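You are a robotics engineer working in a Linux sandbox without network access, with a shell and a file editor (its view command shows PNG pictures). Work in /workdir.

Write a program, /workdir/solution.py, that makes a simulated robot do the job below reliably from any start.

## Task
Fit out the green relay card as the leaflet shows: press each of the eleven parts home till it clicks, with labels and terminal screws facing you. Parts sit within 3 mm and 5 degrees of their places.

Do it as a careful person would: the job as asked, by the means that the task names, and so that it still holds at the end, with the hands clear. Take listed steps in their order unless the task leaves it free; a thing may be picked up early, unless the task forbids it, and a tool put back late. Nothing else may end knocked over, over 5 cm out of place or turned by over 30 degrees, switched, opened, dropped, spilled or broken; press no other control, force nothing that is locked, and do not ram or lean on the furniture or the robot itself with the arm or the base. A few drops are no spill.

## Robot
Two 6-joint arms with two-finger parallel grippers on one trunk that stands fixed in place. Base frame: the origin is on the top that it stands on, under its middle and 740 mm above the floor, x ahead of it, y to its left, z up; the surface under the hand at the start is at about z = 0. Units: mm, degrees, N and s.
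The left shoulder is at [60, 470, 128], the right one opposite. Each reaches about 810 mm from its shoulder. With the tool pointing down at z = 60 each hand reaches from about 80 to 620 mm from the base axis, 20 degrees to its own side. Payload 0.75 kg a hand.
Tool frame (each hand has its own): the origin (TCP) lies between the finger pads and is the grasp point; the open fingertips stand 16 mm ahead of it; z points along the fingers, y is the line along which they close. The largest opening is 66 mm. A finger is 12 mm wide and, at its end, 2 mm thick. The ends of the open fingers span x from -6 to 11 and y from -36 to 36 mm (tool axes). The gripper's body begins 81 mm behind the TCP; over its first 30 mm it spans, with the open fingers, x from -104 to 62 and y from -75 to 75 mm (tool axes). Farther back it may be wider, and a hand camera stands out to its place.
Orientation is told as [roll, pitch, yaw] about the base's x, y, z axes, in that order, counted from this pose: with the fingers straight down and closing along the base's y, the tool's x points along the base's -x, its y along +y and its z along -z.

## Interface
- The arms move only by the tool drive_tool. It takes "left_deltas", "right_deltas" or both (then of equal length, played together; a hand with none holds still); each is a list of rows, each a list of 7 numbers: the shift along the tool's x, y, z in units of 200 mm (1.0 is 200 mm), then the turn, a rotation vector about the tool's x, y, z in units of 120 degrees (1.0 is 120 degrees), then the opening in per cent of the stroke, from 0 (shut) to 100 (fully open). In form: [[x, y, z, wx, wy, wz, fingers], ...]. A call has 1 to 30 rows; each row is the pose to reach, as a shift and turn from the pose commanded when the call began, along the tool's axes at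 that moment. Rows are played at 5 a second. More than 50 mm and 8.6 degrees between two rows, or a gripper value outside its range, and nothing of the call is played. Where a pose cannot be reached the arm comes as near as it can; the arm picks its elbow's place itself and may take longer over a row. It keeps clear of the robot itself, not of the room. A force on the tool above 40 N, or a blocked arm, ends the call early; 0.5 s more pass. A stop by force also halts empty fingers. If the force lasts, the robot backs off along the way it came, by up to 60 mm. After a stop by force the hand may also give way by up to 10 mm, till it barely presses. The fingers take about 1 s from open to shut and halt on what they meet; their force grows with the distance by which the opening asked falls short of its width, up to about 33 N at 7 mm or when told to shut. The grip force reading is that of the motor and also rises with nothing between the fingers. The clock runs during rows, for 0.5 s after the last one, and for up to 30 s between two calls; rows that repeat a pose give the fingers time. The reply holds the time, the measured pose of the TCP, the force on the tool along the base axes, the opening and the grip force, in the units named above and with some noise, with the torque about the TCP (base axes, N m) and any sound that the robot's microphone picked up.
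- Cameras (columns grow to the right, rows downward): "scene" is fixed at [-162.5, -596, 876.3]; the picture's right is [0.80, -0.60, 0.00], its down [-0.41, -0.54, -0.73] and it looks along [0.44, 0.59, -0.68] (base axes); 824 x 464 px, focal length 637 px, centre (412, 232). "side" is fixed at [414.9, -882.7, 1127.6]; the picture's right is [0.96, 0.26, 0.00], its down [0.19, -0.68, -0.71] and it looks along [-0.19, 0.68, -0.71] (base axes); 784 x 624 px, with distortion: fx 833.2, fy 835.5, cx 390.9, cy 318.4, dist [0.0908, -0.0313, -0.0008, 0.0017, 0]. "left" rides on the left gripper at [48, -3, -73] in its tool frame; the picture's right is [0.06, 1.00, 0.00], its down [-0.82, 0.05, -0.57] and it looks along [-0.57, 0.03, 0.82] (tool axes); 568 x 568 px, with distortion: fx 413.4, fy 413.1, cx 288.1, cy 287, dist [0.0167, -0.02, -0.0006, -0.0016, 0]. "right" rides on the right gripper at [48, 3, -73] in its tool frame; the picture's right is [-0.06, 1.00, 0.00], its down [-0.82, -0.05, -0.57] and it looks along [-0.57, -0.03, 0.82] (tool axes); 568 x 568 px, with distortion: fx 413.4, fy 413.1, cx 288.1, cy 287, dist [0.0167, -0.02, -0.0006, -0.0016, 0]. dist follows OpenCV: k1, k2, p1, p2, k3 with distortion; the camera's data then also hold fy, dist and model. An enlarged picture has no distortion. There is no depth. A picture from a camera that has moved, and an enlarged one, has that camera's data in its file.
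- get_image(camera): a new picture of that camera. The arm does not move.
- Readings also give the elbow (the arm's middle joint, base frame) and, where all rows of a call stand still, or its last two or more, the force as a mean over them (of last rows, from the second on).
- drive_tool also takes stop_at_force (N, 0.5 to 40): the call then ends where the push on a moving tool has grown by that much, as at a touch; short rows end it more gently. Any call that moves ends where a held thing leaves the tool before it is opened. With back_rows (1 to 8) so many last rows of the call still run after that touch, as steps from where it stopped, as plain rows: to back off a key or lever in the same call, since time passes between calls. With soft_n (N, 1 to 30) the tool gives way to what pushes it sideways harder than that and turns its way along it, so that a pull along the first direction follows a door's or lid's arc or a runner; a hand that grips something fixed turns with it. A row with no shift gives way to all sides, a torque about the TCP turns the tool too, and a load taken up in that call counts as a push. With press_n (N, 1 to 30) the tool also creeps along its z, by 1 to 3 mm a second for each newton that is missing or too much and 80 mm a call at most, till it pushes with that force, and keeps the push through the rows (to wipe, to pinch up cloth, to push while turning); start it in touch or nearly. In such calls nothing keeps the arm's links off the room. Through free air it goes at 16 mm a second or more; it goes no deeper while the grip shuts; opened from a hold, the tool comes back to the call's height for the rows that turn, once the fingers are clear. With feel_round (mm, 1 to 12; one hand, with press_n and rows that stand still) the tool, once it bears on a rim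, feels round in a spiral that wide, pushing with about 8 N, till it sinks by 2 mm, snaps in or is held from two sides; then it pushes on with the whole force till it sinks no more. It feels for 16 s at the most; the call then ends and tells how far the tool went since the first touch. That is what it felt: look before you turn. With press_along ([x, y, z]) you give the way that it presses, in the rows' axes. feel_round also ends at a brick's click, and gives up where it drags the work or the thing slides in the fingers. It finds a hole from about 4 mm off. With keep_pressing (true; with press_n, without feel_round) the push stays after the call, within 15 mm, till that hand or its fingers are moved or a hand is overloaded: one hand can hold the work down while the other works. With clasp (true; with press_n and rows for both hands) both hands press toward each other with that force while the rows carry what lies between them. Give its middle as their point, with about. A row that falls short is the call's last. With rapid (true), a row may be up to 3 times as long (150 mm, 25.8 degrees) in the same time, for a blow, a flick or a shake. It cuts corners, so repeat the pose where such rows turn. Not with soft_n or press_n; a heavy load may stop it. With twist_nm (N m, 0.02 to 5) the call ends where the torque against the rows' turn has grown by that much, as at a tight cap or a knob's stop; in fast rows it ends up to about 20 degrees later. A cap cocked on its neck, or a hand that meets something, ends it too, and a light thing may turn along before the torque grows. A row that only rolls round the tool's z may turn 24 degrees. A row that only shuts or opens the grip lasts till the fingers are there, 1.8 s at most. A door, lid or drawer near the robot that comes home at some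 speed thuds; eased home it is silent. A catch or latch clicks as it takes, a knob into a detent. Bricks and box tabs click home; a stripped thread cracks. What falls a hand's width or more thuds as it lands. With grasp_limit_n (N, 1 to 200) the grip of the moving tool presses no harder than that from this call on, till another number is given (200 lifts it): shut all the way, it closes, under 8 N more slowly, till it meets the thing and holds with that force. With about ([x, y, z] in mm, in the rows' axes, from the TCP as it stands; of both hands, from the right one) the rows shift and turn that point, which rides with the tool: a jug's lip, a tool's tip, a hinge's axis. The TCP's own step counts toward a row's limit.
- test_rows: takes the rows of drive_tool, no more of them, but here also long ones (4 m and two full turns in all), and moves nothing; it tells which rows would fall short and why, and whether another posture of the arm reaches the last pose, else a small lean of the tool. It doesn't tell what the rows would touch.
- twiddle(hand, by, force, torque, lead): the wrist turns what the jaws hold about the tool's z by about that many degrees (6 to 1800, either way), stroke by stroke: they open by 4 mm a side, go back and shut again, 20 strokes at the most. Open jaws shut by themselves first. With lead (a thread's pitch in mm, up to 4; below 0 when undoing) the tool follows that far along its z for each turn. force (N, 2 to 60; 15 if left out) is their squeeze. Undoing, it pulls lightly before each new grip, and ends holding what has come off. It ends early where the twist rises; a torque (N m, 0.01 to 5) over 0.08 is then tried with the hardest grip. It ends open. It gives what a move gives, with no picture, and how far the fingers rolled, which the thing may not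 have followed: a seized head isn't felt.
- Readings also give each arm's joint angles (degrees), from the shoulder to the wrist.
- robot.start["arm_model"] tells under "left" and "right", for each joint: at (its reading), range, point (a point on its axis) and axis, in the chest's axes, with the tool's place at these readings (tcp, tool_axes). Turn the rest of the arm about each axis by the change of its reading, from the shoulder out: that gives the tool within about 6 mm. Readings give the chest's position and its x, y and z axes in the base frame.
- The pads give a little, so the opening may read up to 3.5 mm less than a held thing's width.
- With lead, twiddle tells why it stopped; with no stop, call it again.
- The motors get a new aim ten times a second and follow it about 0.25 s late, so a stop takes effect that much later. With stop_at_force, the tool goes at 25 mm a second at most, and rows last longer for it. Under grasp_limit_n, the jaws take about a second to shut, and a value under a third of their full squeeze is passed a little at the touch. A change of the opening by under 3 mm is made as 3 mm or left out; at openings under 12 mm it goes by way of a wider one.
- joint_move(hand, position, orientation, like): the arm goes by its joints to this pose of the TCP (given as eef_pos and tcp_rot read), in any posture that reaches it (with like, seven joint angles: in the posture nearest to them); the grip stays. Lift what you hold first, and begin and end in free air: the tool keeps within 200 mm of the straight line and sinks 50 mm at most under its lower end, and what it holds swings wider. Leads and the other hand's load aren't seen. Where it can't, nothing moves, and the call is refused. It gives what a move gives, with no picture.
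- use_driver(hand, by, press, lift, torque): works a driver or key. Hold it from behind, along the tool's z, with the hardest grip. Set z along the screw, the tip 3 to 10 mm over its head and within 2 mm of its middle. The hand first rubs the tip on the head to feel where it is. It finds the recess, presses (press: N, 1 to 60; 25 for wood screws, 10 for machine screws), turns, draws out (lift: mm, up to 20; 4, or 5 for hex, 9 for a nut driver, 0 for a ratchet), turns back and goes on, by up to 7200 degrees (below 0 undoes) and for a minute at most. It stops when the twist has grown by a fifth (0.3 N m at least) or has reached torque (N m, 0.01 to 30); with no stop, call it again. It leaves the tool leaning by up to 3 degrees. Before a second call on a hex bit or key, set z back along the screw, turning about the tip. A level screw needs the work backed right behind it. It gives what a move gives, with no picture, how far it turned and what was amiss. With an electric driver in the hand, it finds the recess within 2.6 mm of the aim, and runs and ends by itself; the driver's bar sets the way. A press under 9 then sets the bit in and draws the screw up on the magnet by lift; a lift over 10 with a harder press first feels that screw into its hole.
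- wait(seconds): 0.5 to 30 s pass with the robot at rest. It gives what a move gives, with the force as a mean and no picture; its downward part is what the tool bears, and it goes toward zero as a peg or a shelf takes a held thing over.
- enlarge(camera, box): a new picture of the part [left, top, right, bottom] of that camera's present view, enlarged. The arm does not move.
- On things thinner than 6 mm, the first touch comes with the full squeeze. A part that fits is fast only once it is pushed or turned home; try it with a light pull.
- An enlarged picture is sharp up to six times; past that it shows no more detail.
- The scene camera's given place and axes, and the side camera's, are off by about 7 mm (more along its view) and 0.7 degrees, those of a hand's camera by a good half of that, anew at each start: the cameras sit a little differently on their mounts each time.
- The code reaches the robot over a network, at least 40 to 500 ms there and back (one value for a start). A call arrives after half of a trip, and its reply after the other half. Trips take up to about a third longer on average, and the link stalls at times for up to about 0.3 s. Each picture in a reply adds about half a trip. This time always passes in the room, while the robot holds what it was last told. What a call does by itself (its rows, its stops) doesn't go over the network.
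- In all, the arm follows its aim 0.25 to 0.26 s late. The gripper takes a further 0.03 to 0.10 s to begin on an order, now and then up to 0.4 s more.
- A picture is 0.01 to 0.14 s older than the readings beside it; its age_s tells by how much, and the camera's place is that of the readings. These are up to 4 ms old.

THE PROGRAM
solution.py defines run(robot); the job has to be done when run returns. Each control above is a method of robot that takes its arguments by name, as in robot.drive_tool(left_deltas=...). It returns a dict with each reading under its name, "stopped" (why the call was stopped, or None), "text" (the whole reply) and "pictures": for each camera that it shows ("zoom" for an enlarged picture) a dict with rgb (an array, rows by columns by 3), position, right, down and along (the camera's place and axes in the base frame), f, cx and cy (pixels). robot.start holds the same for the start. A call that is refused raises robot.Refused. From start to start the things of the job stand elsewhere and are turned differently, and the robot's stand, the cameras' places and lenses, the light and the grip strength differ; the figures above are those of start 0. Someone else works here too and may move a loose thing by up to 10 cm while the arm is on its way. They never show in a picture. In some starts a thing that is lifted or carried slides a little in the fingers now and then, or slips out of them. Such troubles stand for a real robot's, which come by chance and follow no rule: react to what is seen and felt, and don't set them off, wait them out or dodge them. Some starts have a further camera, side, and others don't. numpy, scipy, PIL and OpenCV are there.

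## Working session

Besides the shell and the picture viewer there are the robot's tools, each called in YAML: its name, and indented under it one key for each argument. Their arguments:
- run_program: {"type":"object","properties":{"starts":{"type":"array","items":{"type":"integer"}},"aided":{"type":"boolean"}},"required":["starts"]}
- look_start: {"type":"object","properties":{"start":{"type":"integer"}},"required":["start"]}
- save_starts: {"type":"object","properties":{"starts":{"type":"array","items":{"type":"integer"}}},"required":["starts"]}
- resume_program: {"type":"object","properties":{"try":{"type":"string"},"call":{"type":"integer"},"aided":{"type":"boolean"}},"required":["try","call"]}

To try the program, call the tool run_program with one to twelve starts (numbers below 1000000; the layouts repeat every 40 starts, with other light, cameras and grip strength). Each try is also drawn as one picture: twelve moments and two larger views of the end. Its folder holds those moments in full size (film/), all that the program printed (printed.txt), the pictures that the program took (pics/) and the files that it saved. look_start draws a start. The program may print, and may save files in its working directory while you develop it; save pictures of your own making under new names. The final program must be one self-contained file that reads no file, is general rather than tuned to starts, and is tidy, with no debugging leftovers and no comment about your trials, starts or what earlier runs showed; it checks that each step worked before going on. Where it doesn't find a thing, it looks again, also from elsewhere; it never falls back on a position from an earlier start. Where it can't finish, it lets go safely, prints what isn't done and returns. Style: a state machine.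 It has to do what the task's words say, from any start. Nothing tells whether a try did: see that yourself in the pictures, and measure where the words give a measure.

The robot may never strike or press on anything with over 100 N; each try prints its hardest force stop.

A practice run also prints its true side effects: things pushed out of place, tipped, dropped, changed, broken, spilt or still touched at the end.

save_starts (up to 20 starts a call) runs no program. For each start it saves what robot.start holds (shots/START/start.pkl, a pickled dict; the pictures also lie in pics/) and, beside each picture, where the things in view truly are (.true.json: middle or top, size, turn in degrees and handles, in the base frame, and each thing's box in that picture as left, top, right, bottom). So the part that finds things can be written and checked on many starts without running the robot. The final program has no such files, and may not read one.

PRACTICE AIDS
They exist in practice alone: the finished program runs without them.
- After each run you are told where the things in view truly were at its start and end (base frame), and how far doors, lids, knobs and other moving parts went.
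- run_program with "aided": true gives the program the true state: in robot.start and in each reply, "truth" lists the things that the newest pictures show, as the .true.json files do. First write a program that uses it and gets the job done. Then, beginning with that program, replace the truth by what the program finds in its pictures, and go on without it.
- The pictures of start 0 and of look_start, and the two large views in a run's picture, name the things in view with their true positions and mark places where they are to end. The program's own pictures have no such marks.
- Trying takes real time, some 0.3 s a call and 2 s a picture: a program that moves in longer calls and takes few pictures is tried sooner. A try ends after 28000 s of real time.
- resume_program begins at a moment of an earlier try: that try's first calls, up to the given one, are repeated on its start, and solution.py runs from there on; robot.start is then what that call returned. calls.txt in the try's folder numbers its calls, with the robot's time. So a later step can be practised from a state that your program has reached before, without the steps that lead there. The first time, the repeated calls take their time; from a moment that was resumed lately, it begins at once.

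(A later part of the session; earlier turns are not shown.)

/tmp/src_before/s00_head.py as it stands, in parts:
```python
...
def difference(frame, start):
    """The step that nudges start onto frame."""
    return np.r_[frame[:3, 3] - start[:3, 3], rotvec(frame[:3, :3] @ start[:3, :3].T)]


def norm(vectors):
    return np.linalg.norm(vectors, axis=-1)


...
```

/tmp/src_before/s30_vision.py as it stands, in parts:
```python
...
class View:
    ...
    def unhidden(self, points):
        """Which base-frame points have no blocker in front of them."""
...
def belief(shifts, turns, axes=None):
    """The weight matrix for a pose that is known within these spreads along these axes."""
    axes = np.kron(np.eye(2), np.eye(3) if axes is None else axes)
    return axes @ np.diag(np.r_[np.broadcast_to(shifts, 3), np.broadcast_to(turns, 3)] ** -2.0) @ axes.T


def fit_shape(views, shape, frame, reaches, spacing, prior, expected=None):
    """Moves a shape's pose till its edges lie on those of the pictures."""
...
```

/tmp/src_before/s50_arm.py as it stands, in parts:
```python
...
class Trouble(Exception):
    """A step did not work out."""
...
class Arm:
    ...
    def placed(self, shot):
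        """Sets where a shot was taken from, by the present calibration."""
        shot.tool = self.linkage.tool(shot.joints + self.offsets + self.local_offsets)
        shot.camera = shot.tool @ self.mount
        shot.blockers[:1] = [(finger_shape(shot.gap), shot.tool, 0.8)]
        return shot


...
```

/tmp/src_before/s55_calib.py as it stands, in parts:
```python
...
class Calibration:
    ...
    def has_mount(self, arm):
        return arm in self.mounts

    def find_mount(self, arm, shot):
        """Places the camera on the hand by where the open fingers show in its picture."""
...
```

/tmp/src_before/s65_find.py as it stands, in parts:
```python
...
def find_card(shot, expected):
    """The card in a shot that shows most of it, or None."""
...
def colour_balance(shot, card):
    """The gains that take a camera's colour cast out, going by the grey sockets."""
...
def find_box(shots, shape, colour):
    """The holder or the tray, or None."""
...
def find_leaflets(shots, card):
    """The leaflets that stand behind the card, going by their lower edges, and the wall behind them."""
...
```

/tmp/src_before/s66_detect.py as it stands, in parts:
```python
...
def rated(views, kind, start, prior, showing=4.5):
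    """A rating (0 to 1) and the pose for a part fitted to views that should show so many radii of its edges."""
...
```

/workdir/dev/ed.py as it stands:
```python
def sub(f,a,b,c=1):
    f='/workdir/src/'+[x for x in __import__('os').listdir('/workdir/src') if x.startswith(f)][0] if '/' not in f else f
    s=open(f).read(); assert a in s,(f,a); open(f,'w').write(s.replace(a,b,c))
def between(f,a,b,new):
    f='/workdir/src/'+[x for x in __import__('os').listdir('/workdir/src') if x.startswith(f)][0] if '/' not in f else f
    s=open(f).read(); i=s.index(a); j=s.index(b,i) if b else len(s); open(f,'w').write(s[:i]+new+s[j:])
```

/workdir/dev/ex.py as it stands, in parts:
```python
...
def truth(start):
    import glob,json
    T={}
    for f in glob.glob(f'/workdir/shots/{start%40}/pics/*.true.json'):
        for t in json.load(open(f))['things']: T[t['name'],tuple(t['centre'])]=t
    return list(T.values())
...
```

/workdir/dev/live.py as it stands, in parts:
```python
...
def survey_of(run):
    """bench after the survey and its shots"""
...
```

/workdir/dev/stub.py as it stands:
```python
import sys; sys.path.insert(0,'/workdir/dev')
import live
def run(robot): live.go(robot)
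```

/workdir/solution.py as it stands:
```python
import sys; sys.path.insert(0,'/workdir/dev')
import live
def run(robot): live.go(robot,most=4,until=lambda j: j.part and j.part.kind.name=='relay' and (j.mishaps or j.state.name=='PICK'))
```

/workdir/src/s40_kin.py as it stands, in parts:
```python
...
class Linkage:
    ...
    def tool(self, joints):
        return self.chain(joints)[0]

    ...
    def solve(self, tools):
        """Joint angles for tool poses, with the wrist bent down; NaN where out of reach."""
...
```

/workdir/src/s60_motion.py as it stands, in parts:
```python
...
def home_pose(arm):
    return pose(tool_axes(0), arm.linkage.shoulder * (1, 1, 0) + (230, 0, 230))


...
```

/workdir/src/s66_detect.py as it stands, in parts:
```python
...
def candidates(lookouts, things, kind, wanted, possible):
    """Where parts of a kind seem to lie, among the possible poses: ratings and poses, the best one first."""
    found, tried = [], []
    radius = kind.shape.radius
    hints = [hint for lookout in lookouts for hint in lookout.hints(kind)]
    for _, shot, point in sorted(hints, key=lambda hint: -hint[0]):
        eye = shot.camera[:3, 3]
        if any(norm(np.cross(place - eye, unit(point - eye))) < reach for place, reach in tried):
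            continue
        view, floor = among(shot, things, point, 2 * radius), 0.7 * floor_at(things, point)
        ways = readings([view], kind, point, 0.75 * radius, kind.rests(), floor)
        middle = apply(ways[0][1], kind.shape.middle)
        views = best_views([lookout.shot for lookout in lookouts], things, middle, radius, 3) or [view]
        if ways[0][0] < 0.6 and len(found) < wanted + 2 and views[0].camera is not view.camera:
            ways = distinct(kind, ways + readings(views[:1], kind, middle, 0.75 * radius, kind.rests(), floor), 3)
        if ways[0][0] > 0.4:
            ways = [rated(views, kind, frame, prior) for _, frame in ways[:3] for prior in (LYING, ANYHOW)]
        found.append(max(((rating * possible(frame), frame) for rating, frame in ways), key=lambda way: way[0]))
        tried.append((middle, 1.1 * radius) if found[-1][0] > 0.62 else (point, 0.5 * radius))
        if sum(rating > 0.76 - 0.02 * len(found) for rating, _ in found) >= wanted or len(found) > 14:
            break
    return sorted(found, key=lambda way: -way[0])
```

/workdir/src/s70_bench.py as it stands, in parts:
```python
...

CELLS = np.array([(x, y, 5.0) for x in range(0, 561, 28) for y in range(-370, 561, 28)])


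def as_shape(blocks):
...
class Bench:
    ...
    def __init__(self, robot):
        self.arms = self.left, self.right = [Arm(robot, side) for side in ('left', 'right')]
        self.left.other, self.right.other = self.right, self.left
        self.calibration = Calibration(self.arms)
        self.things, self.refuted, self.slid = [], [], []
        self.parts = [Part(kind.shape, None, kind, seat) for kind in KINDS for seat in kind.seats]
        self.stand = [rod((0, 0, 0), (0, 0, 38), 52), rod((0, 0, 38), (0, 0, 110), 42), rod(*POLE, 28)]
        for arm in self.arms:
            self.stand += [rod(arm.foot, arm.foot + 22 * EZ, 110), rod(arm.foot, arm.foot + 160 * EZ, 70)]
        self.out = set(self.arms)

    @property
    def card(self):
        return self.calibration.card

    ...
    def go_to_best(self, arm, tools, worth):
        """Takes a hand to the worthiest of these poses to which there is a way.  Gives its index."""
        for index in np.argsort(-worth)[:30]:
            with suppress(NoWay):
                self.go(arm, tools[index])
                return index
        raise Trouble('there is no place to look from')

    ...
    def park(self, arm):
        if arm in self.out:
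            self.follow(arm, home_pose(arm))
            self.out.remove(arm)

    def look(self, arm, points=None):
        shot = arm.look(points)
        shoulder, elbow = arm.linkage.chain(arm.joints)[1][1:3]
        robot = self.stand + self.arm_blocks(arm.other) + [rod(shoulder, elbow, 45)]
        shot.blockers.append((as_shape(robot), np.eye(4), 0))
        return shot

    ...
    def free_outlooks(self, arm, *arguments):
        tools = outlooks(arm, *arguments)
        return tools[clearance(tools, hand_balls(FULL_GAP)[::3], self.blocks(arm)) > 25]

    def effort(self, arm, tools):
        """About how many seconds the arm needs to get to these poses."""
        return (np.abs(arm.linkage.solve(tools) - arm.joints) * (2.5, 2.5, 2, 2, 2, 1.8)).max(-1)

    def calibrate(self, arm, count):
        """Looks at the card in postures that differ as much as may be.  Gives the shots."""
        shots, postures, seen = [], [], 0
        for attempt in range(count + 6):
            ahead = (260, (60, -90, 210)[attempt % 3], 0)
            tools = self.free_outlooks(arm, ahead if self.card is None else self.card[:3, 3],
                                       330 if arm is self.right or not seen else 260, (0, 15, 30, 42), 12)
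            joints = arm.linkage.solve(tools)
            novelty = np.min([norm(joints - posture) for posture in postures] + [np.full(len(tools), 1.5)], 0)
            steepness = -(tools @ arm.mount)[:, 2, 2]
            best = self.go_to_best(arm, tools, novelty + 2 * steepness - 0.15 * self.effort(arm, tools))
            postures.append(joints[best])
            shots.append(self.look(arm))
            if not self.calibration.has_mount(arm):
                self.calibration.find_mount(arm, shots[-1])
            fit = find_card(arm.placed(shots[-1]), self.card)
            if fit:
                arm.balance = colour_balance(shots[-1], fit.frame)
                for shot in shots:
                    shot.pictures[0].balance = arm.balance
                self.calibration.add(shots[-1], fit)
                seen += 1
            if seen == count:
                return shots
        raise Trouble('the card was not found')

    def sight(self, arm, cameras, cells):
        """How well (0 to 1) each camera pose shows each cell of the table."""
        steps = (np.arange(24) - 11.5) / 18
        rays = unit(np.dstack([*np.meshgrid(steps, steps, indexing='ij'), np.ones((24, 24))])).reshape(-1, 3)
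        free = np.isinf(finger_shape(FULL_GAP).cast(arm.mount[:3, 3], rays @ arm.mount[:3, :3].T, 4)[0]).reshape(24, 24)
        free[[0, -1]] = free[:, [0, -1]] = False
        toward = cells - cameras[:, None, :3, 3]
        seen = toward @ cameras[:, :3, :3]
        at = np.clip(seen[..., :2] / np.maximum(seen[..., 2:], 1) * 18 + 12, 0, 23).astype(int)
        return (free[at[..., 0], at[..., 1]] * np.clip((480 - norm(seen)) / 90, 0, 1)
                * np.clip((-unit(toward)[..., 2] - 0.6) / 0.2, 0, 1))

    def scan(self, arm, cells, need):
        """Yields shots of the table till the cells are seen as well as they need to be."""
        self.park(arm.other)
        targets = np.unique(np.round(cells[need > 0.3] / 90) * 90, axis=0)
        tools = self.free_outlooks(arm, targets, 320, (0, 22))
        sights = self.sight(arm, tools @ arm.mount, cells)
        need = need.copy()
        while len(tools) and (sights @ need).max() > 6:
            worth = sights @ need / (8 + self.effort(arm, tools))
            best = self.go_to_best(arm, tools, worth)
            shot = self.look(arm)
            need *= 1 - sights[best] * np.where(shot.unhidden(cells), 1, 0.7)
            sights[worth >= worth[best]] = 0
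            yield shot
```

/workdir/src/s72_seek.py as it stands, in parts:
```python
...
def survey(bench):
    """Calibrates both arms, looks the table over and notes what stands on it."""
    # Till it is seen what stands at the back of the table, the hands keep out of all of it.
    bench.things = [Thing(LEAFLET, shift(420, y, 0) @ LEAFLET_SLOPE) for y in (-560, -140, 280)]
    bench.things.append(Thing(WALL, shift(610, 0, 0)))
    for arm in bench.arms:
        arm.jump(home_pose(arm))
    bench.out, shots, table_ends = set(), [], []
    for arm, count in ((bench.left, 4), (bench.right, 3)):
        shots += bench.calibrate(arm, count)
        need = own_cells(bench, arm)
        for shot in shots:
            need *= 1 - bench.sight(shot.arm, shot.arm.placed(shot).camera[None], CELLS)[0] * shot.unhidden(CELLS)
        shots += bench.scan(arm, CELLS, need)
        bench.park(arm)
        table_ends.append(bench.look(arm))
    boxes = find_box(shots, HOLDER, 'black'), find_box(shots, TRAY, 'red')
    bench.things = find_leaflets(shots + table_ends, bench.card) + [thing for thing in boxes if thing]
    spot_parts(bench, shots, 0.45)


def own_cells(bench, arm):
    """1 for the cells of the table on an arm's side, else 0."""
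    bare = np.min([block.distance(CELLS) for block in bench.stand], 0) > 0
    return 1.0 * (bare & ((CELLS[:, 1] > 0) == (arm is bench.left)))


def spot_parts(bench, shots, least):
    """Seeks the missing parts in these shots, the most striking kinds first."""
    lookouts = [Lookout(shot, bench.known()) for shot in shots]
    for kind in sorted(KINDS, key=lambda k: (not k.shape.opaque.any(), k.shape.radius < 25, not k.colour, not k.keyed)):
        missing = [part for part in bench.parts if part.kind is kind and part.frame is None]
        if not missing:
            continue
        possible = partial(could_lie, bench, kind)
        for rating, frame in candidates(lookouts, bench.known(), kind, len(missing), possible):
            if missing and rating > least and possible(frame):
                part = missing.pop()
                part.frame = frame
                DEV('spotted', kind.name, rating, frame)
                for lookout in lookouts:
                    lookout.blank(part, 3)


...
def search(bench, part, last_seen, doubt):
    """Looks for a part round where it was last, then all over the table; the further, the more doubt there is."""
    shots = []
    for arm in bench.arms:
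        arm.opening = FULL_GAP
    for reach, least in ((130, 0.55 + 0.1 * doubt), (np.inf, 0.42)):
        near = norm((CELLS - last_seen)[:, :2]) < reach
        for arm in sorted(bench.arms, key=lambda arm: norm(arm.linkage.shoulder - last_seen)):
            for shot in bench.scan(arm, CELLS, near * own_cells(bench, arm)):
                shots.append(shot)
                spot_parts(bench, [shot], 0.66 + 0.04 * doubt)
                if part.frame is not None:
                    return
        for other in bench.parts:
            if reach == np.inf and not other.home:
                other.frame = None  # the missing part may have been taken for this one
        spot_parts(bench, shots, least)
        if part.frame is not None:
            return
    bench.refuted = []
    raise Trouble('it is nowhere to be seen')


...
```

View /workdir/v/a.png

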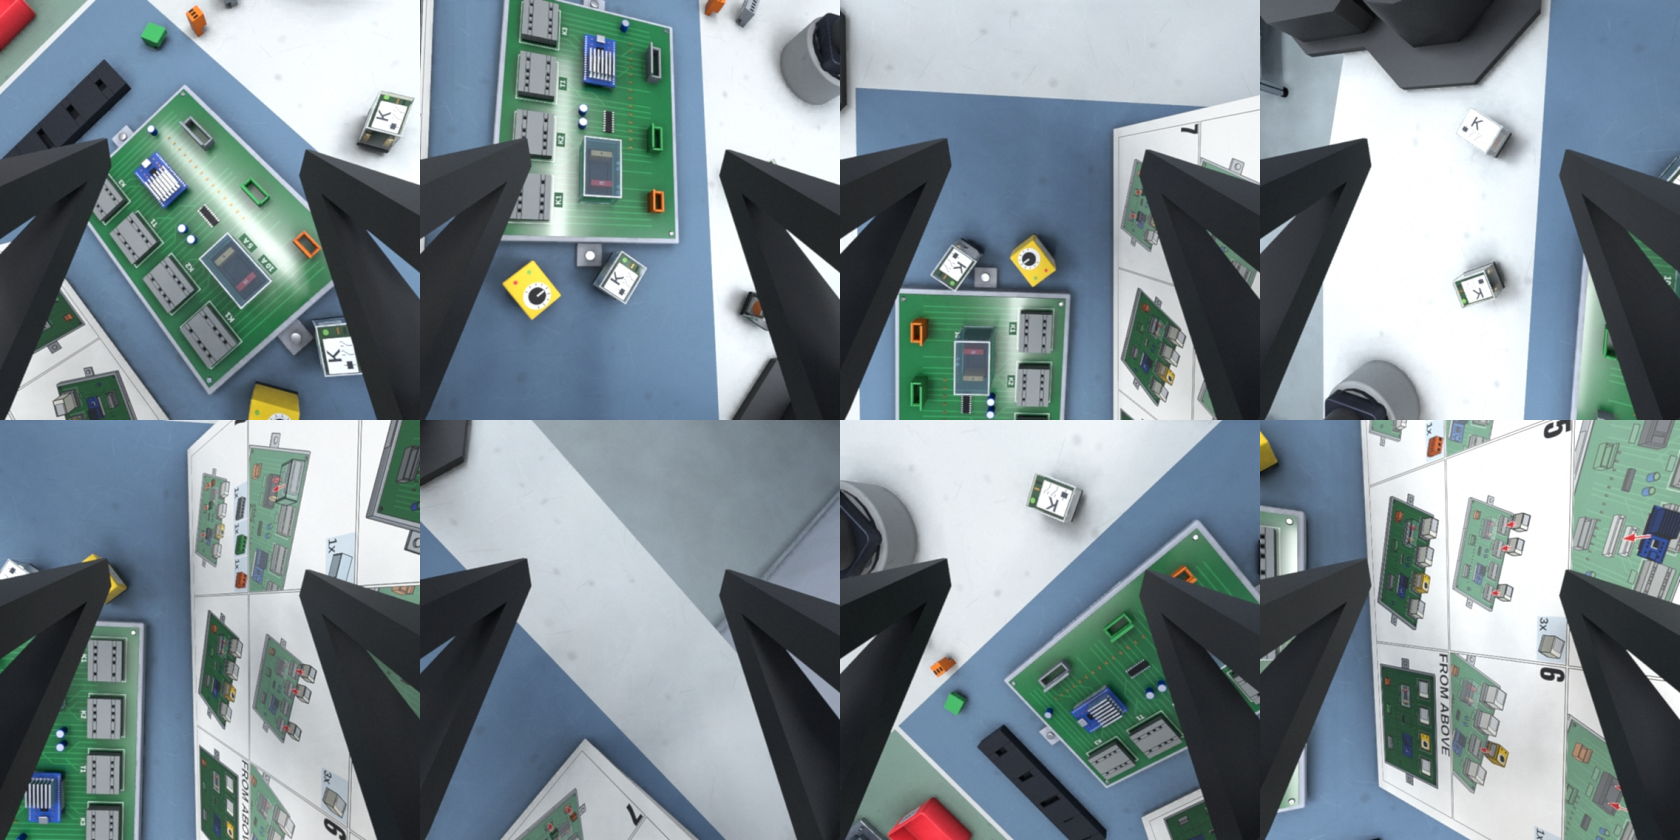

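```bash
cd /workdir/dev; cat t_sv.py; cat ../src/s60_motion.py; ls cache | head -50; cat ex.py | head -80
```

```text
from live import *
devlog.ON[0]=False
b,shots=survey_of(sys.argv[1]); ims=[]
for s in shots:
    if s.arm.side==sys.argv[2]:
        im=np.ascontiguousarray(s.pictures[0].rgb[:,:,::-1]); o=s.outline(CARD,b.card,3)
        for p in s.pictures[0].pixels(apply(inv(s.camera)@b.card,o.points)): cv2.circle(im,tuple(int(v) for v in p),1,(0,255,255),-1)
        ims.append(cv2.resize(im,(400,400),interpolation=cv2.INTER_AREA)); print((s.joints/DEG).round())
ims+= [0*ims[0]]*(-len(ims)%4)
cv2.imwrite('/workdir/v/a.png',np.vstack([np.hstack(ims[i:i+4]) for i in range(0,len(ims),4)]))
from s45_room import *
from s55_calib import *


# ---------------------------------------------------------------- finding a way

JOINT_MARGIN = np.array([8, 5, 24, 70, 8, 10]) * DEG
LEAST_WRIST_BEND = 14 * DEG
WAY_ROOM = 17.0
POLE = np.array([(0, 0, 90), (-140, 0, 600)])  # the ends of the robot's trunk
POLE_ROOM = 84.0  # between its axis and that of a forearm


class NoWay(Trouble):
    """No clear way leads to a pose."""


def pole_distance(arm, joints):
    elbow, wrist = (np.cross(end - POLE[0], unit(POLE[1] - POLE[0])) for end in arm.linkage.forearm_ends(joints))
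    share = np.clip(dot(elbow, elbow - wrist) / dot(elbow - wrist, elbow - wrist), 0, 1)
    return norm(elbow + share[..., None] * (wrist - elbow))


def slack(arm, joints):
    """How far joint angles stay inside the range that is used; below zero where they do not."""
    low, high = arm.linkage.limits.T + (JOINT_MARGIN, -JOINT_MARGIN)
    low[4], high[2] = LEAST_WRIST_BEND, 168 * DEG
    to_pole = (pole_distance(arm, joints) - POLE_ROOM) * DEG / 2
    return np.nan_to_num(np.minimum(np.minimum(joints - low, high - joints).min(-1), to_pole), nan=-1)


def lifted(arm, tool, points, level):
    """Poses that raise the lowest point to level: straight up while the arm reaches, then by the shoulder."""
    rise = level - (apply(tool, points[:, :3])[:, 2] - points[:, 3]).min()
    poses = [tool]
    while rise > 0.1:
        step = min(rise, 10 + 10 * len(poses), 35)
        higher = shift(0, 0, step) @ poses[-1]
        if slack(arm, arm.linkage.solve(higher)) < -2 * DEG:
            reach = norm((poses[-1][:3, 3] - arm.linkage.shoulder)[:2])
            higher = arm.linkage.tool(arm.linkage.solve(poses[-1]) - np.eye(6)[1] * step / max(reach, 200))
        poses.append(higher)
        rise -= step
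    return poses


def sweep(arm, start, goal):
    """Poses from start to goal with all joints turning evenly, gentle at both ends."""
    first, last = arm.linkage.solve(start), arm.linkage.solve(goal)
    probes = [arm.linkage.tool(first + (last - first) * share) for share in np.linspace(0, 1, 7)]
    steps = np.array([apart(a, b) for a, b in zip(probes, probes[1:])]) / (44, 6.5 * DEG)
    length = np.r_[0, np.cumsum(steps.max(1) + 1e-6)]
    strides = np.r_[0.4, np.ones(int(length[-1] + 0.1)), 0.5, 0.1]
    shares = np.interp(np.cumsum(strides) / strides.sum() * length[-1], length, np.linspace(0, 1, 7))
    return [arm.linkage.tool(first + (last - first) * share) for share in shares]


def home_pose(arm):
    return pose(tool_axes(0), arm.linkage.shoulder * (1, 1, 0) + (230, 0, 230))


def route(arm, goal, points, blocks):
    """A clear way for the hand (its points) to goal: up, across and down."""
    start = arm.tool
    first, last = arm.linkage.solve(start), arm.linkage.solve(goal)
    home = arm.linkage.solve(home_pose(arm))
    drawn_in = [arm.linkage.tool(np.r_[joints[0], home[1:5], joints[5]])
                for joints in (first, (first + last) / 2, last)]
    ways = []
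    for by_way_of in ([], drawn_in[1:2], drawn_in[::2]):
        for level in (WAY_ROOM + 5, 50, 70, 90, 130, 190):
            up, down = lifted(arm, start, points, level), lifted(arm, goal, points, level)[::-1]
            stops = [up[-1], *by_way_of, down[0]]
            across = [step for a, b in zip(stops, stops[1:]) for step in sweep(arm, a, b)]
            dense = [step for a, b in zip([up[-1]] + across, across) for step in line(a, b, 16)]
            room = clearance(dense, points, blocks).min()
            ways.append((room, up[1:] + across + down[1:]))
            if room >= WAY_ROOM:
                return ways[-1][1]
    room, way = max(ways, key=lambda entry: entry[0])
    if room < min(4, clearance(start, points, blocks)[0] - 1):
        DEV('NO WAY', start, goal, [float(w[0]) for w in ways], first / DEG / 57.3 * 57.3, last / DEG)
        raise NoWay('there is no clear way')
    return way


def outlooks(arm, targets, distance, slants, rolls=8):
    """Tool poses in reach whose camera sees a target between the fingers, slanted that far from above."""
    sight = unit(np.array([-0.5, 0, 0.87]))
    level = rot(EY * np.arcsin(-sight[0]))
    leans = [rot(np.array([np.cos(a), np.sin(a), 0]) * slant * DEG)
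             for slant in slants for a in np.arange(8 if slant else 1) * np.pi / 4]
    axes = np.array([lean @ tool_axes(yaw) @ level for lean in leans for yaw in np.arange(rolls) * 2 * np.pi / rolls])
    targets = np.reshape(targets, (-1, 1, 3))
    tools = np.tile(np.eye(4), (len(targets), len(axes), 1, 1))
    tools[..., :3, :3], tools[..., :3, 3] = axes, targets - axes @ (arm.mount[:3, 3] + distance * sight)
    tools = tools.reshape(-1, 4, 4)
    return tools[slack(arm, arm.linkage.solve(tools)) > 0]
b0.pkl
b1.pkl
b22.pkl
b39.pkl
cal_038_start200.pkl
cal_038_start204.pkl
cal_038_start206.pkl
cal_038_start210.pkl
cal_038_start211.pkl
cal_038_start212.pkl
cal_038_start214.pkl
cal_038_start220.pkl
cal_040_start224.pkl
cal_040_start227.pkl
cal_040_start231.pkl
cal_040_start232.pkl
cal_040_start233.pkl
cal_040_start235.pkl
cal_040_start236.pkl
cal_040_start238.pkl
cal_041_start243.pkl
cal_041_start264.pkl
cal_041_start267.pkl
cal_041_start271.pkl
cal_041_start276.pkl
cal_041_start278.pkl
cal_045_start406.pkl
cal_045_start412.pkl
lf_034_start56.pkl
lf_034_start59.pkl
lf_034_start70.pkl
lf_034_start74.pkl
lf_036_start121.pkl
lf_036_start123.pkl
lf_036_start125.pkl
lf_036_start128.pkl
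lf_036_start129.pkl
lf_036_start133.pkl
lf_036_start135.pkl
lf_036_start138.pkl
lf_036_start142.pkl
lf_036_start159.pkl
lf_037_start162.pkl
lf_037_start167.pkl
lf_037_start177.pkl
lf_037_start181.pkl
lf_038_start200.pkl
lf_038_start204.pkl
lf_038_start206.pkl
lf_038_start210.pkl
import sys; sys.path[:0]=['/workdir/src','/workdir/dev']
from s80_handle import *
import devlog
import pickle,time,ba
np.set_printoptions(precision=2,suppress=True,linewidth=200)
U=np.array([1,1,1,1/DEG,1/DEG,1/DEG])
def aimat(arm,P,dist,yaw,pitch=0,roll=0,ray=(-.45,0,.89)):
    R=tool_axes(yaw*DEG,pitch*DEG)@rot(EX*roll*DEG); return pose(R,np.array(P,float)-R@(arm.mount[:3,3]+np.array(ray)*dist))
def calibrate(robot):
    a=Arm(robot,'left'); cal=Calibration([a]); C=pose(rot(-EZ*np.pi/2),(252,70,0))
    for k,(d,y,p,r) in enumerate(((300,-80,0,0),(230,-170,10,0),(200,10,15,0),(170,-60,20,10),(230,-70,-15,-10))):
        a.jump(aimat(a,(250,80,16),d,y,p,r)); a.drive([],1); s=a.look()
        if k==0: cal.find_mount(a,s); a.placed(s)
        f=fit_shape([s],CARD,C if cal.card is None else cal.card,[20,16,12,8,4,2,1,1],2,belief(30,.1))
        if f.quality<.65: f=fit_shape([s],CARD,f.frame,[12,8,6,4,2,1,1],2,belief(30,.1))
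        if f.quality<.65: print('bad',f.quality); continue
        cal.add(s,f); print('cal',round(f.quality,2),a.offsets/DEG,difference(a.mount,a.told_mount)*U,cal.card[:3,3])
    print(np.array(cal.misses)*U)
    return a,cal
N=[0]
def snap(s,items,tag):
    N[0]+=1; cv2.imwrite(f'x{N[0]:03d}_{tag}.png',ba.draw(s,items,reach=.7))
def settle(a,goal,tol=.6,n=6,off=np.eye(4),gain=.8,ztol=1.2):
    for i in range(n):
        e=difference(goal@off,a.tool@off); print('  settle',e*U,a.force)
        if norm(e[:2])<tol and abs(e[2])<ztol: return True
        a.trim=a.trim+e*([gain]*3+[.3]*3); a.move(goal)
def locate(a,shape,xy,bases,yaw=-60,pitch=15):
    P=np.r_[xy,10]; a.jump(aimat(a,P,210,yaw,pitch)); a.drive([],1)
    s=a.look(P+grid_points((-40,-40,-10),(40,40,40),100)); best=[]
    w=Window(s,s.pictures[0],P+[0,0,8],70,.7)
    for B in bases:
        for y in range(0,360,8):
            F=turn(EZ*y*DEG)@B; c=apply(F,shape.corners); F=shift(np.r_[xy,0]-np.r_[apply(F,shape.middle)[:2],c[:,2].min()])@F
            best.append(w.match(shape,F,16))
    best.sort(key=lambda b:-b[0])
    f=max((fit_shape([s],shape,F,[3,2,1.5,1,.7],1,belief((5,5,.7),(.03,.03,.2))) for _,F in best[:4]),key=lambda f:f.quality)
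    print('located',best[0][0],f.quality,f.frame[:3,3]); snap(s,[(shape,f.frame)],'loc'); return f.frame
def inhand(a,shape,G,tag,cal=None):
    s=a.look(apply(a.tool@G,shape.corners),40)
    f=fit_shape([s],shape,s.tool@G,[3,2,1.5,1,.7,.5],.7,belief(3,.1)); G2=inv(s.tool)@f.frame
    print(tag,'q',round(f.quality,2),'slip',difference(G2,G)*U,'sd',np.sqrt(np.diag(np.linalg.inv(f.information)))*U,'gap',a.gap,a.squeeze)
    if cal: print('   in card',difference(inv(cal.card)@f.frame,np.eye(4))*U)
    snap(s,[(shape,f.frame)],tag); return G2
def keep(name,**k):
    a=k['a']; r=a.robot; a.robot=None; pickle.dump(k,open('/workdir/dev/'+name+'.pkl','wb')); a.robot=r
def back(robot,name):
    k=pickle.load(open('/workdir/dev/'+name+'.pkl','rb')); k['a'].robot=robot; k['a'].read(robot.start); return k
def sound(a):
    t=[l for l in a.heard.split('\n') if not l.startswith(('left_','right_','time_s','chest','left joints allow','right joints allow')) and l]; a.heard=''; return t
def loadshot(a,f,gap):
    import json
    d=json.load(open(f.replace('.png','.json'))); d['rgb']=cv2.imread(f)[:,:,::-1].copy()
    return a.placed(Shot(None,[Picture(d)],arm=a,joints=a.linkage.solve(camera_pose(d)@inv(a.told_mount)),gap=gap))
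def survey(start):
    import glob
    import s70_bench; s70_bench.Thing=Thing
    b,shots=pickle.load(open(sorted(glob.glob(f'/workdir/runs/*_start{start}/survey.pkl'))[-1],'rb'))
    for s in shots:
        s.arm.placed(s)
        if not hasattr(s.arm,'balance'): s.arm.balance=colour_balance(s,b.card)
        s.pictures[0].set_balance(s.arm.balance)
    return b,shots
def truth(start):
    import glob,json
    T={}
    for f in glob.glob(f'/workdir/shots/{start%40}/pics/*.true.json'):
        for t in json.load(open(f))['things']: T[t['name'],tuple(t['centre'])]=t
    return list(T.values())
def crop(view,items,size=230,half=None,reach=.8,label=''):
    pic=view.pictures[0]; shape,F=items[0]; c=apply(inv(view.camera)@F,shape.middle); r=pic.f*(half or 1.5*shape.radius)/c[2]; at=pic.pixels(c); sc=size/2/r
    im=cv2.warpAffine(pic.rgb[:,:,::-1],np.array([[sc,0,size/2-sc*at[0]],[0,sc,size/2-sc*at[1]]]),(size,size),flags=cv2.INTER_CUBIC)
    for shape,frame in items:
        o=view.outline(shape,frame,shape.radius/12 if shape.radius<50 else 2)
        if not len(o.points): continue
        uv=(pic.pixels(apply(inv(view.camera)@frame,o.points))-at)*sc+size/2
        pl,m,g=find_edges(view,frame,o,reach); e=dot(pl,apply(frame,o.points)-view.camera[:3,3]); ok=(m>.2)&(np.abs(e)<np.hypot(.3,.7*g))
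        for q,good in zip(uv,ok): cv2.circle(im,(int(q[0]*16),int(q[1]*16)),12,(0,255,255) if good else (255,0,255),-1,cv2.LINE_AA,4)
    cv2.putText(im,label,(2,12),0,.42,(0,0,0),3); cv2.putText(im,label,(2,12),0,.42,(255,255,255),1)
    return im
```

```bash
cd /workdir/dev; cat > _e.py <<'E'
from ed import *
sub('s70',"""        self.out = set(self.arms)

""","""        self.out, self.seen_from = set(self.arms), np.zeros_like(CELLS)

""")
between('s70',"    def calibrate(self, arm, count):","    def sight(",'''    def calibrate(self, arm):
        """Looks at the card in postures that differ as much as may be.  Gives the shots."""
        shots, postures, seen = [], [], 0
        for attempt in range(CARD_VIEWS + 6):
            ahead = (260, (60, -90, 210)[attempt % 3], 0)
            tools = self.free_outlooks(arm, ahead if self.card is None else self.card[:3, 3],
                                       330 if arm is self.right or not seen else 260, (0, 15, 30, 42), 12)
            cameras = tools @ arm.mount
            traits = np.c_[arm.linkage.solve(tools), cameras[:, :3, 3] / 150]
            novelty = np.min([norm(traits - posture) for posture in postures] + [np.full(len(tools), 2)], 0)
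            best = self.go_to_best(arm, tools, novelty - 2 * cameras[:, 2, 2] - 0.15 * self.effort(arm, tools))
            postures.append(traits[best])
            shots.append(self.look(arm))
            if not self.calibration.has_mount(arm):
                self.calibration.find_mount(arm, shots[-1])
            fit = find_card(arm.placed(shots[-1]), self.card)
            if fit:
                arm.balance = colour_balance(shots[-1], fit.frame)
                for shot in shots:
                    shot.pictures[0].balance = arm.balance
                self.calibration.add(shots[-1], fit)
                seen += 1
            if seen == CARD_VIEWS:
                return shots
        raise Trouble('the card was not found')

    def recalibrate(self, shot):
        """Improves the calibration by a shot, if a good deal of the card shows in it."""
        fit = fit_shape([shot], CARD, self.card, [16, 12, 8, 4, 2], 2, belief(10, DEG))
        fit = fit_shape([shot], CARD, fit.frame, [4, 2, 1, 1], 2, belief(10, 2 * DEG))
        DEV('recalibrate', shot.arm.side, fit.quality, fit.support, difference(fit.frame, self.card))
        if fit.quality > 0.55 and fit.support > 350:
            self.calibration.add(shot, fit)

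''')
sub('s70',"""for y in range(-370, 561, 28)])
""","""for y in range(-370, 561, 28)])
CARD_VIEWS = 4
""")
sub('s70',"def sight(self, arm, cameras, cells):","def sight(self, arm, cameras):")
sub('s70',"toward = cells - cameras","toward = CELLS - cameras")
between('s70',"    def scan(self, arm, cells, need):",None,'''    def scan(self, arm, need):
        """Yields shots till the table's cells are seen as well as they need to be, from elsewhere than last time."""
        self.park(arm.other)
        targets = np.unique(np.round(CELLS[need > 0.3] / 90) * 90, axis=0)
        tools = self.free_outlooks(arm, targets, 320, (0, 22))
        cameras, need = tools @ arm.mount, need.copy()
        sights = self.sight(arm, cameras)
        novelty = np.clip(norm(cameras[:, None, :3, 3] - self.seen_from) / 150, 0.3, 1)
        while len(tools) and (sights @ need).max() > 6:
            worth = (sights * novelty) @ need / (8 + self.effort(arm, tools))
            best = self.go_to_best(arm, tools, worth)
            shot = self.look(arm)
            self.seen_from[need * sights[best] > 0.3] = cameras[best, :3, 3]
            need *= 1 - sights[best] * np.where(shot.unhidden(CELLS), 1, 0.7)
            sights[worth >= worth[best]] = 0
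            yield shot
''')
between('s72',"    for arm, count in","def own_cells",'''    for arm in bench.arms:
        shots += bench.calibrate(arm)
        need = own_cells(bench, arm)
        for shot in shots:
            need *= 1 - bench.sight(shot.arm, shot.arm.placed(shot).camera[None])[0] * shot.unhidden(CELLS)
        for shot in bench.scan(arm, need):
            bench.recalibrate(shot)
            shots.append(shot)
        bench.park(arm)
        table_ends.append(bench.look(arm))
    for shot in shots + table_ends:
        shot.arm.placed(shot)
    boxes = find_box(shots, HOLDER, 'black'), find_box(shots, TRAY, 'red')
    bench.things = find_leaflets(shots + table_ends, bench.card) + [thing for thing in boxes if thing]
    spot_parts(bench, shots, 0.55)
    if any(part.frame is None for part in bench.parts):
        for arm in bench.arms:
            shots += bench.scan(arm, own_cells(bench, arm))
        spot_parts(bench, shots, 0.45)


''')
sub('s72',"part = missing.pop()","part = missing.pop(0)")
sub('s72',"bench.scan(arm, CELLS, near * own_cells(bench, arm))","bench.scan(arm, near * own_cells(bench, arm))")
sub('s66',"""            ways = [rated(views, kind, frame, prior) for _, frame in ways[:3] for prior in (LYING, ANYHOW)]
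""","""            alone = ways[0][0] - 0.12, ways[0][1]  # glare may spoil the other views
            ways = [alone] + [rated(views, kind, frame, prior) for _, frame in ways[:3] for prior in (LYING, ANYHOW)]
""")
E
python _e.py
cat > t_spot.py <<'E'
from live import *
import s72_seek
devlog.ON[0]=False
for d in sorted(glob.glob('/workdir/runs/038*')+glob.glob('/workdir/runs/04[015]*'))[::-1][int(sys.argv[1])::2]:
    run=d.split('/')[-1]; b,shots=survey_of(run); c=b.calibration; T=truth(int(run[9:])); t0=time.time()
    for s in shots:
        if any(x is s.arm and norm(j-s.joints)<1e-3 for x,j,*_ in c.sightings): continue
        b.recalibrate(s.arm.placed(s))
    for s in shots: s.arm.placed(s)
    homes=[s for s in shots if norm(s.tool[:3,3]-home_pose(s.arm)[:3,3])<25]; shots=[s for s in shots if not any(s is h for h in homes)]
    R={}
    s72_seek.DEV=lambda *a,**k: R.__setitem__(id(a[3]),a[2])
    spot_parts(b,shots,.45); out=[]
    for p in b.parts:
        if p.frame is None: out.append(f'!{p.kind.name[:6]}:MISSING'); continue
        e=min([norm((p.middle-t['centre'])[:2]) for t in T if p.kind.name in t['name']]+[999])
        out.append(f'{R[id(p.frame)]*100:.0f}/{e:.0f}' if e<15 else f'!{p.kind.name[:6]}:{R[id(p.frame)]*100:.0f}/{e:.0f}')
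    print(run[9:],f'{time.time()-t0:.0f}s',' '.join(out),flush=True)
E
export OMP_NUM_THREADS=1 OPENBLAS_NUM_THREADS=1; (timeout 570 python t_spot.py 0 > o0.txt 2>&1 & timeout 570 python t_spot.py 1 > o1.txt 2>&1; wait); cat o0.txt o1.txt
```

```text
412 43s 71/2 80/1 87/2 71/1 66/1 66/2 60/2 71/2 87/1 73/1 77/1
278 47s 60/3 78/3 74/4 74/2 80/3 79/3 72/4 76/4 90/4 71/2 76/3
271 32s 71/7 77/3 77/2 78/5 77/5 77/4 71/4 80/3 83/4 75/5 64/4
264 48s 72/1 79/6 72/3 78/6 84/4 75/5 62/3 83/2 84/4 64/7 66/7
238 39s 63/1 79/3 76/4 74/2 79/4 77/3 75/4 73/3 88/4 70/2 73/3
235 30s 74/5 86/4 86/5 84/5 75/2 72/2 70/2 72/3 86/5 83/5 81/5
232 45s 68/1 64/2 78/2 99/4 82/4 79/6 79/4 71/4 79/3 80/1 70/8
227 50s 66/8 85/9 65/8 77/8 80/8 77/9 72/8 78/9 89/9 81/10 69/9
220 47s 67/2 75/3 76/3 86/3 76/2 75/3 55/6 79/2 85/2 79/3 76/3
212 40s 72/3 65/1 87/2 76/2 63/2 57/2 56/2 74/2 77/0 71/1 76/1
210 41s 72/2 79/4 86/3 68/2 77/2 73/1 57/2 75/2 78/3 82/4 72/3
204 34s 77/5 76/4 81/4 93/4 92/3 71/4 59/5 77/4 84/4 80/6 80/5
406 49s 67/7 75/6 76/3 97/3 77/4 72/5 66/5 76/5 82/3 69/2 71/4
276 65s 60/3 72/2 69/4 81/5 74/2 64/3 63/3 69/3 64/3 86/5 68/3
267 27s 73/8 86/8 86/8 98/7 78/8 68/11 67/8 74/8 88/7 81/8 76/7
243 34s 85/4 81/1 81/0 85/1 81/5 79/4 67/4 77/1 92/3 81/1 68/1
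236 47s 68/3 87/3 82/5 79/4 76/3 65/3 61/1 73/3 70/3 70/5 76/2
233 42s 77/3 80/4 80/6 76/2 75/4 73/3 73/3 71/3 65/2 81/2 49/1
231 32s 74/7 80/3 76/1 87/4 78/5 78/3 77/4 88/3 81/3 82/5 70/4
224 58s 63/2 76/6 75/3 81/6 78/5 77/3 66/2 77/2 79/3 72/7 67/7
214 33s 77/2 79/3 80/2 68/1 81/4 75/3 70/4 72/2 87/4 77/5 71/3
211 42s 71/5 79/5 80/5 70/6 72/5 69/4 63/5 65/4 85/5 80/5 65/6
206 48s 65/4 74/2 77/5 99/5 73/2 71/5 66/6 67/7 68/2 80/4 78/2
200 43s 74/6 79/4 73/7 89/4 86/3 80/6 64/6 82/5 73/7 66/3 78/3
```

```bash
cd /workdir; cp dev/stub.py solution.py; cat dev/tr.sh; cat dev/xs.py | head -30
```

```text
#!/bin/bash
# context before each trouble: run, lines before
for d in /workdir/runs/$1*; do echo "=== $d"; grep -v -E "snap [0-9]+ |== (CHOOSE|SEARCH|ENTER|PRESS |RELEASE|VERIFY|RECOVER|SET_DOWN|BACK|INSP|PICK|CARRY)|lifted|register q=0.00" $d/log.txt | sed -E 's/^ *[0-9]+ //; s/stopped=None//; s/trim=\[[^]]*\] //; s/support=[0-9.]+//; s/terminal block/t/; s/the hand was stopped//' | grep -B${2:-5} -A${3:-0} -E "TROUBLE|Traceback" | cut -c1-135; done
import sys,glob,cv2
sys.path.insert(0,'/workdir/dev'); import ba
ims=[]
for a in sys.argv[1:]:
    run,*sel=a.split(':'); d=glob.glob(f'/workdir/runs/{run}*' if '_' not in run else f'/workdir/runs/{run.replace("_","_start")}')[0]
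    for f in sorted(glob.glob(d+'/x*.jpg')):
        n=int(f.split('/x')[-1][:3]); tag=f.split('_')[-1][:-4]
        if not sel or any(s==tag or s[0].isdigit() and int(s.split('-')[0])<=n<=int(s.split('-')[-1]) for s in sel[0].split(',')): ims.append(cv2.imread(f))
ba.sheet(ims,min(len(ims),5 if len(ims)<16 else 7),sc=1 if len(ims)<16 else .72)
```

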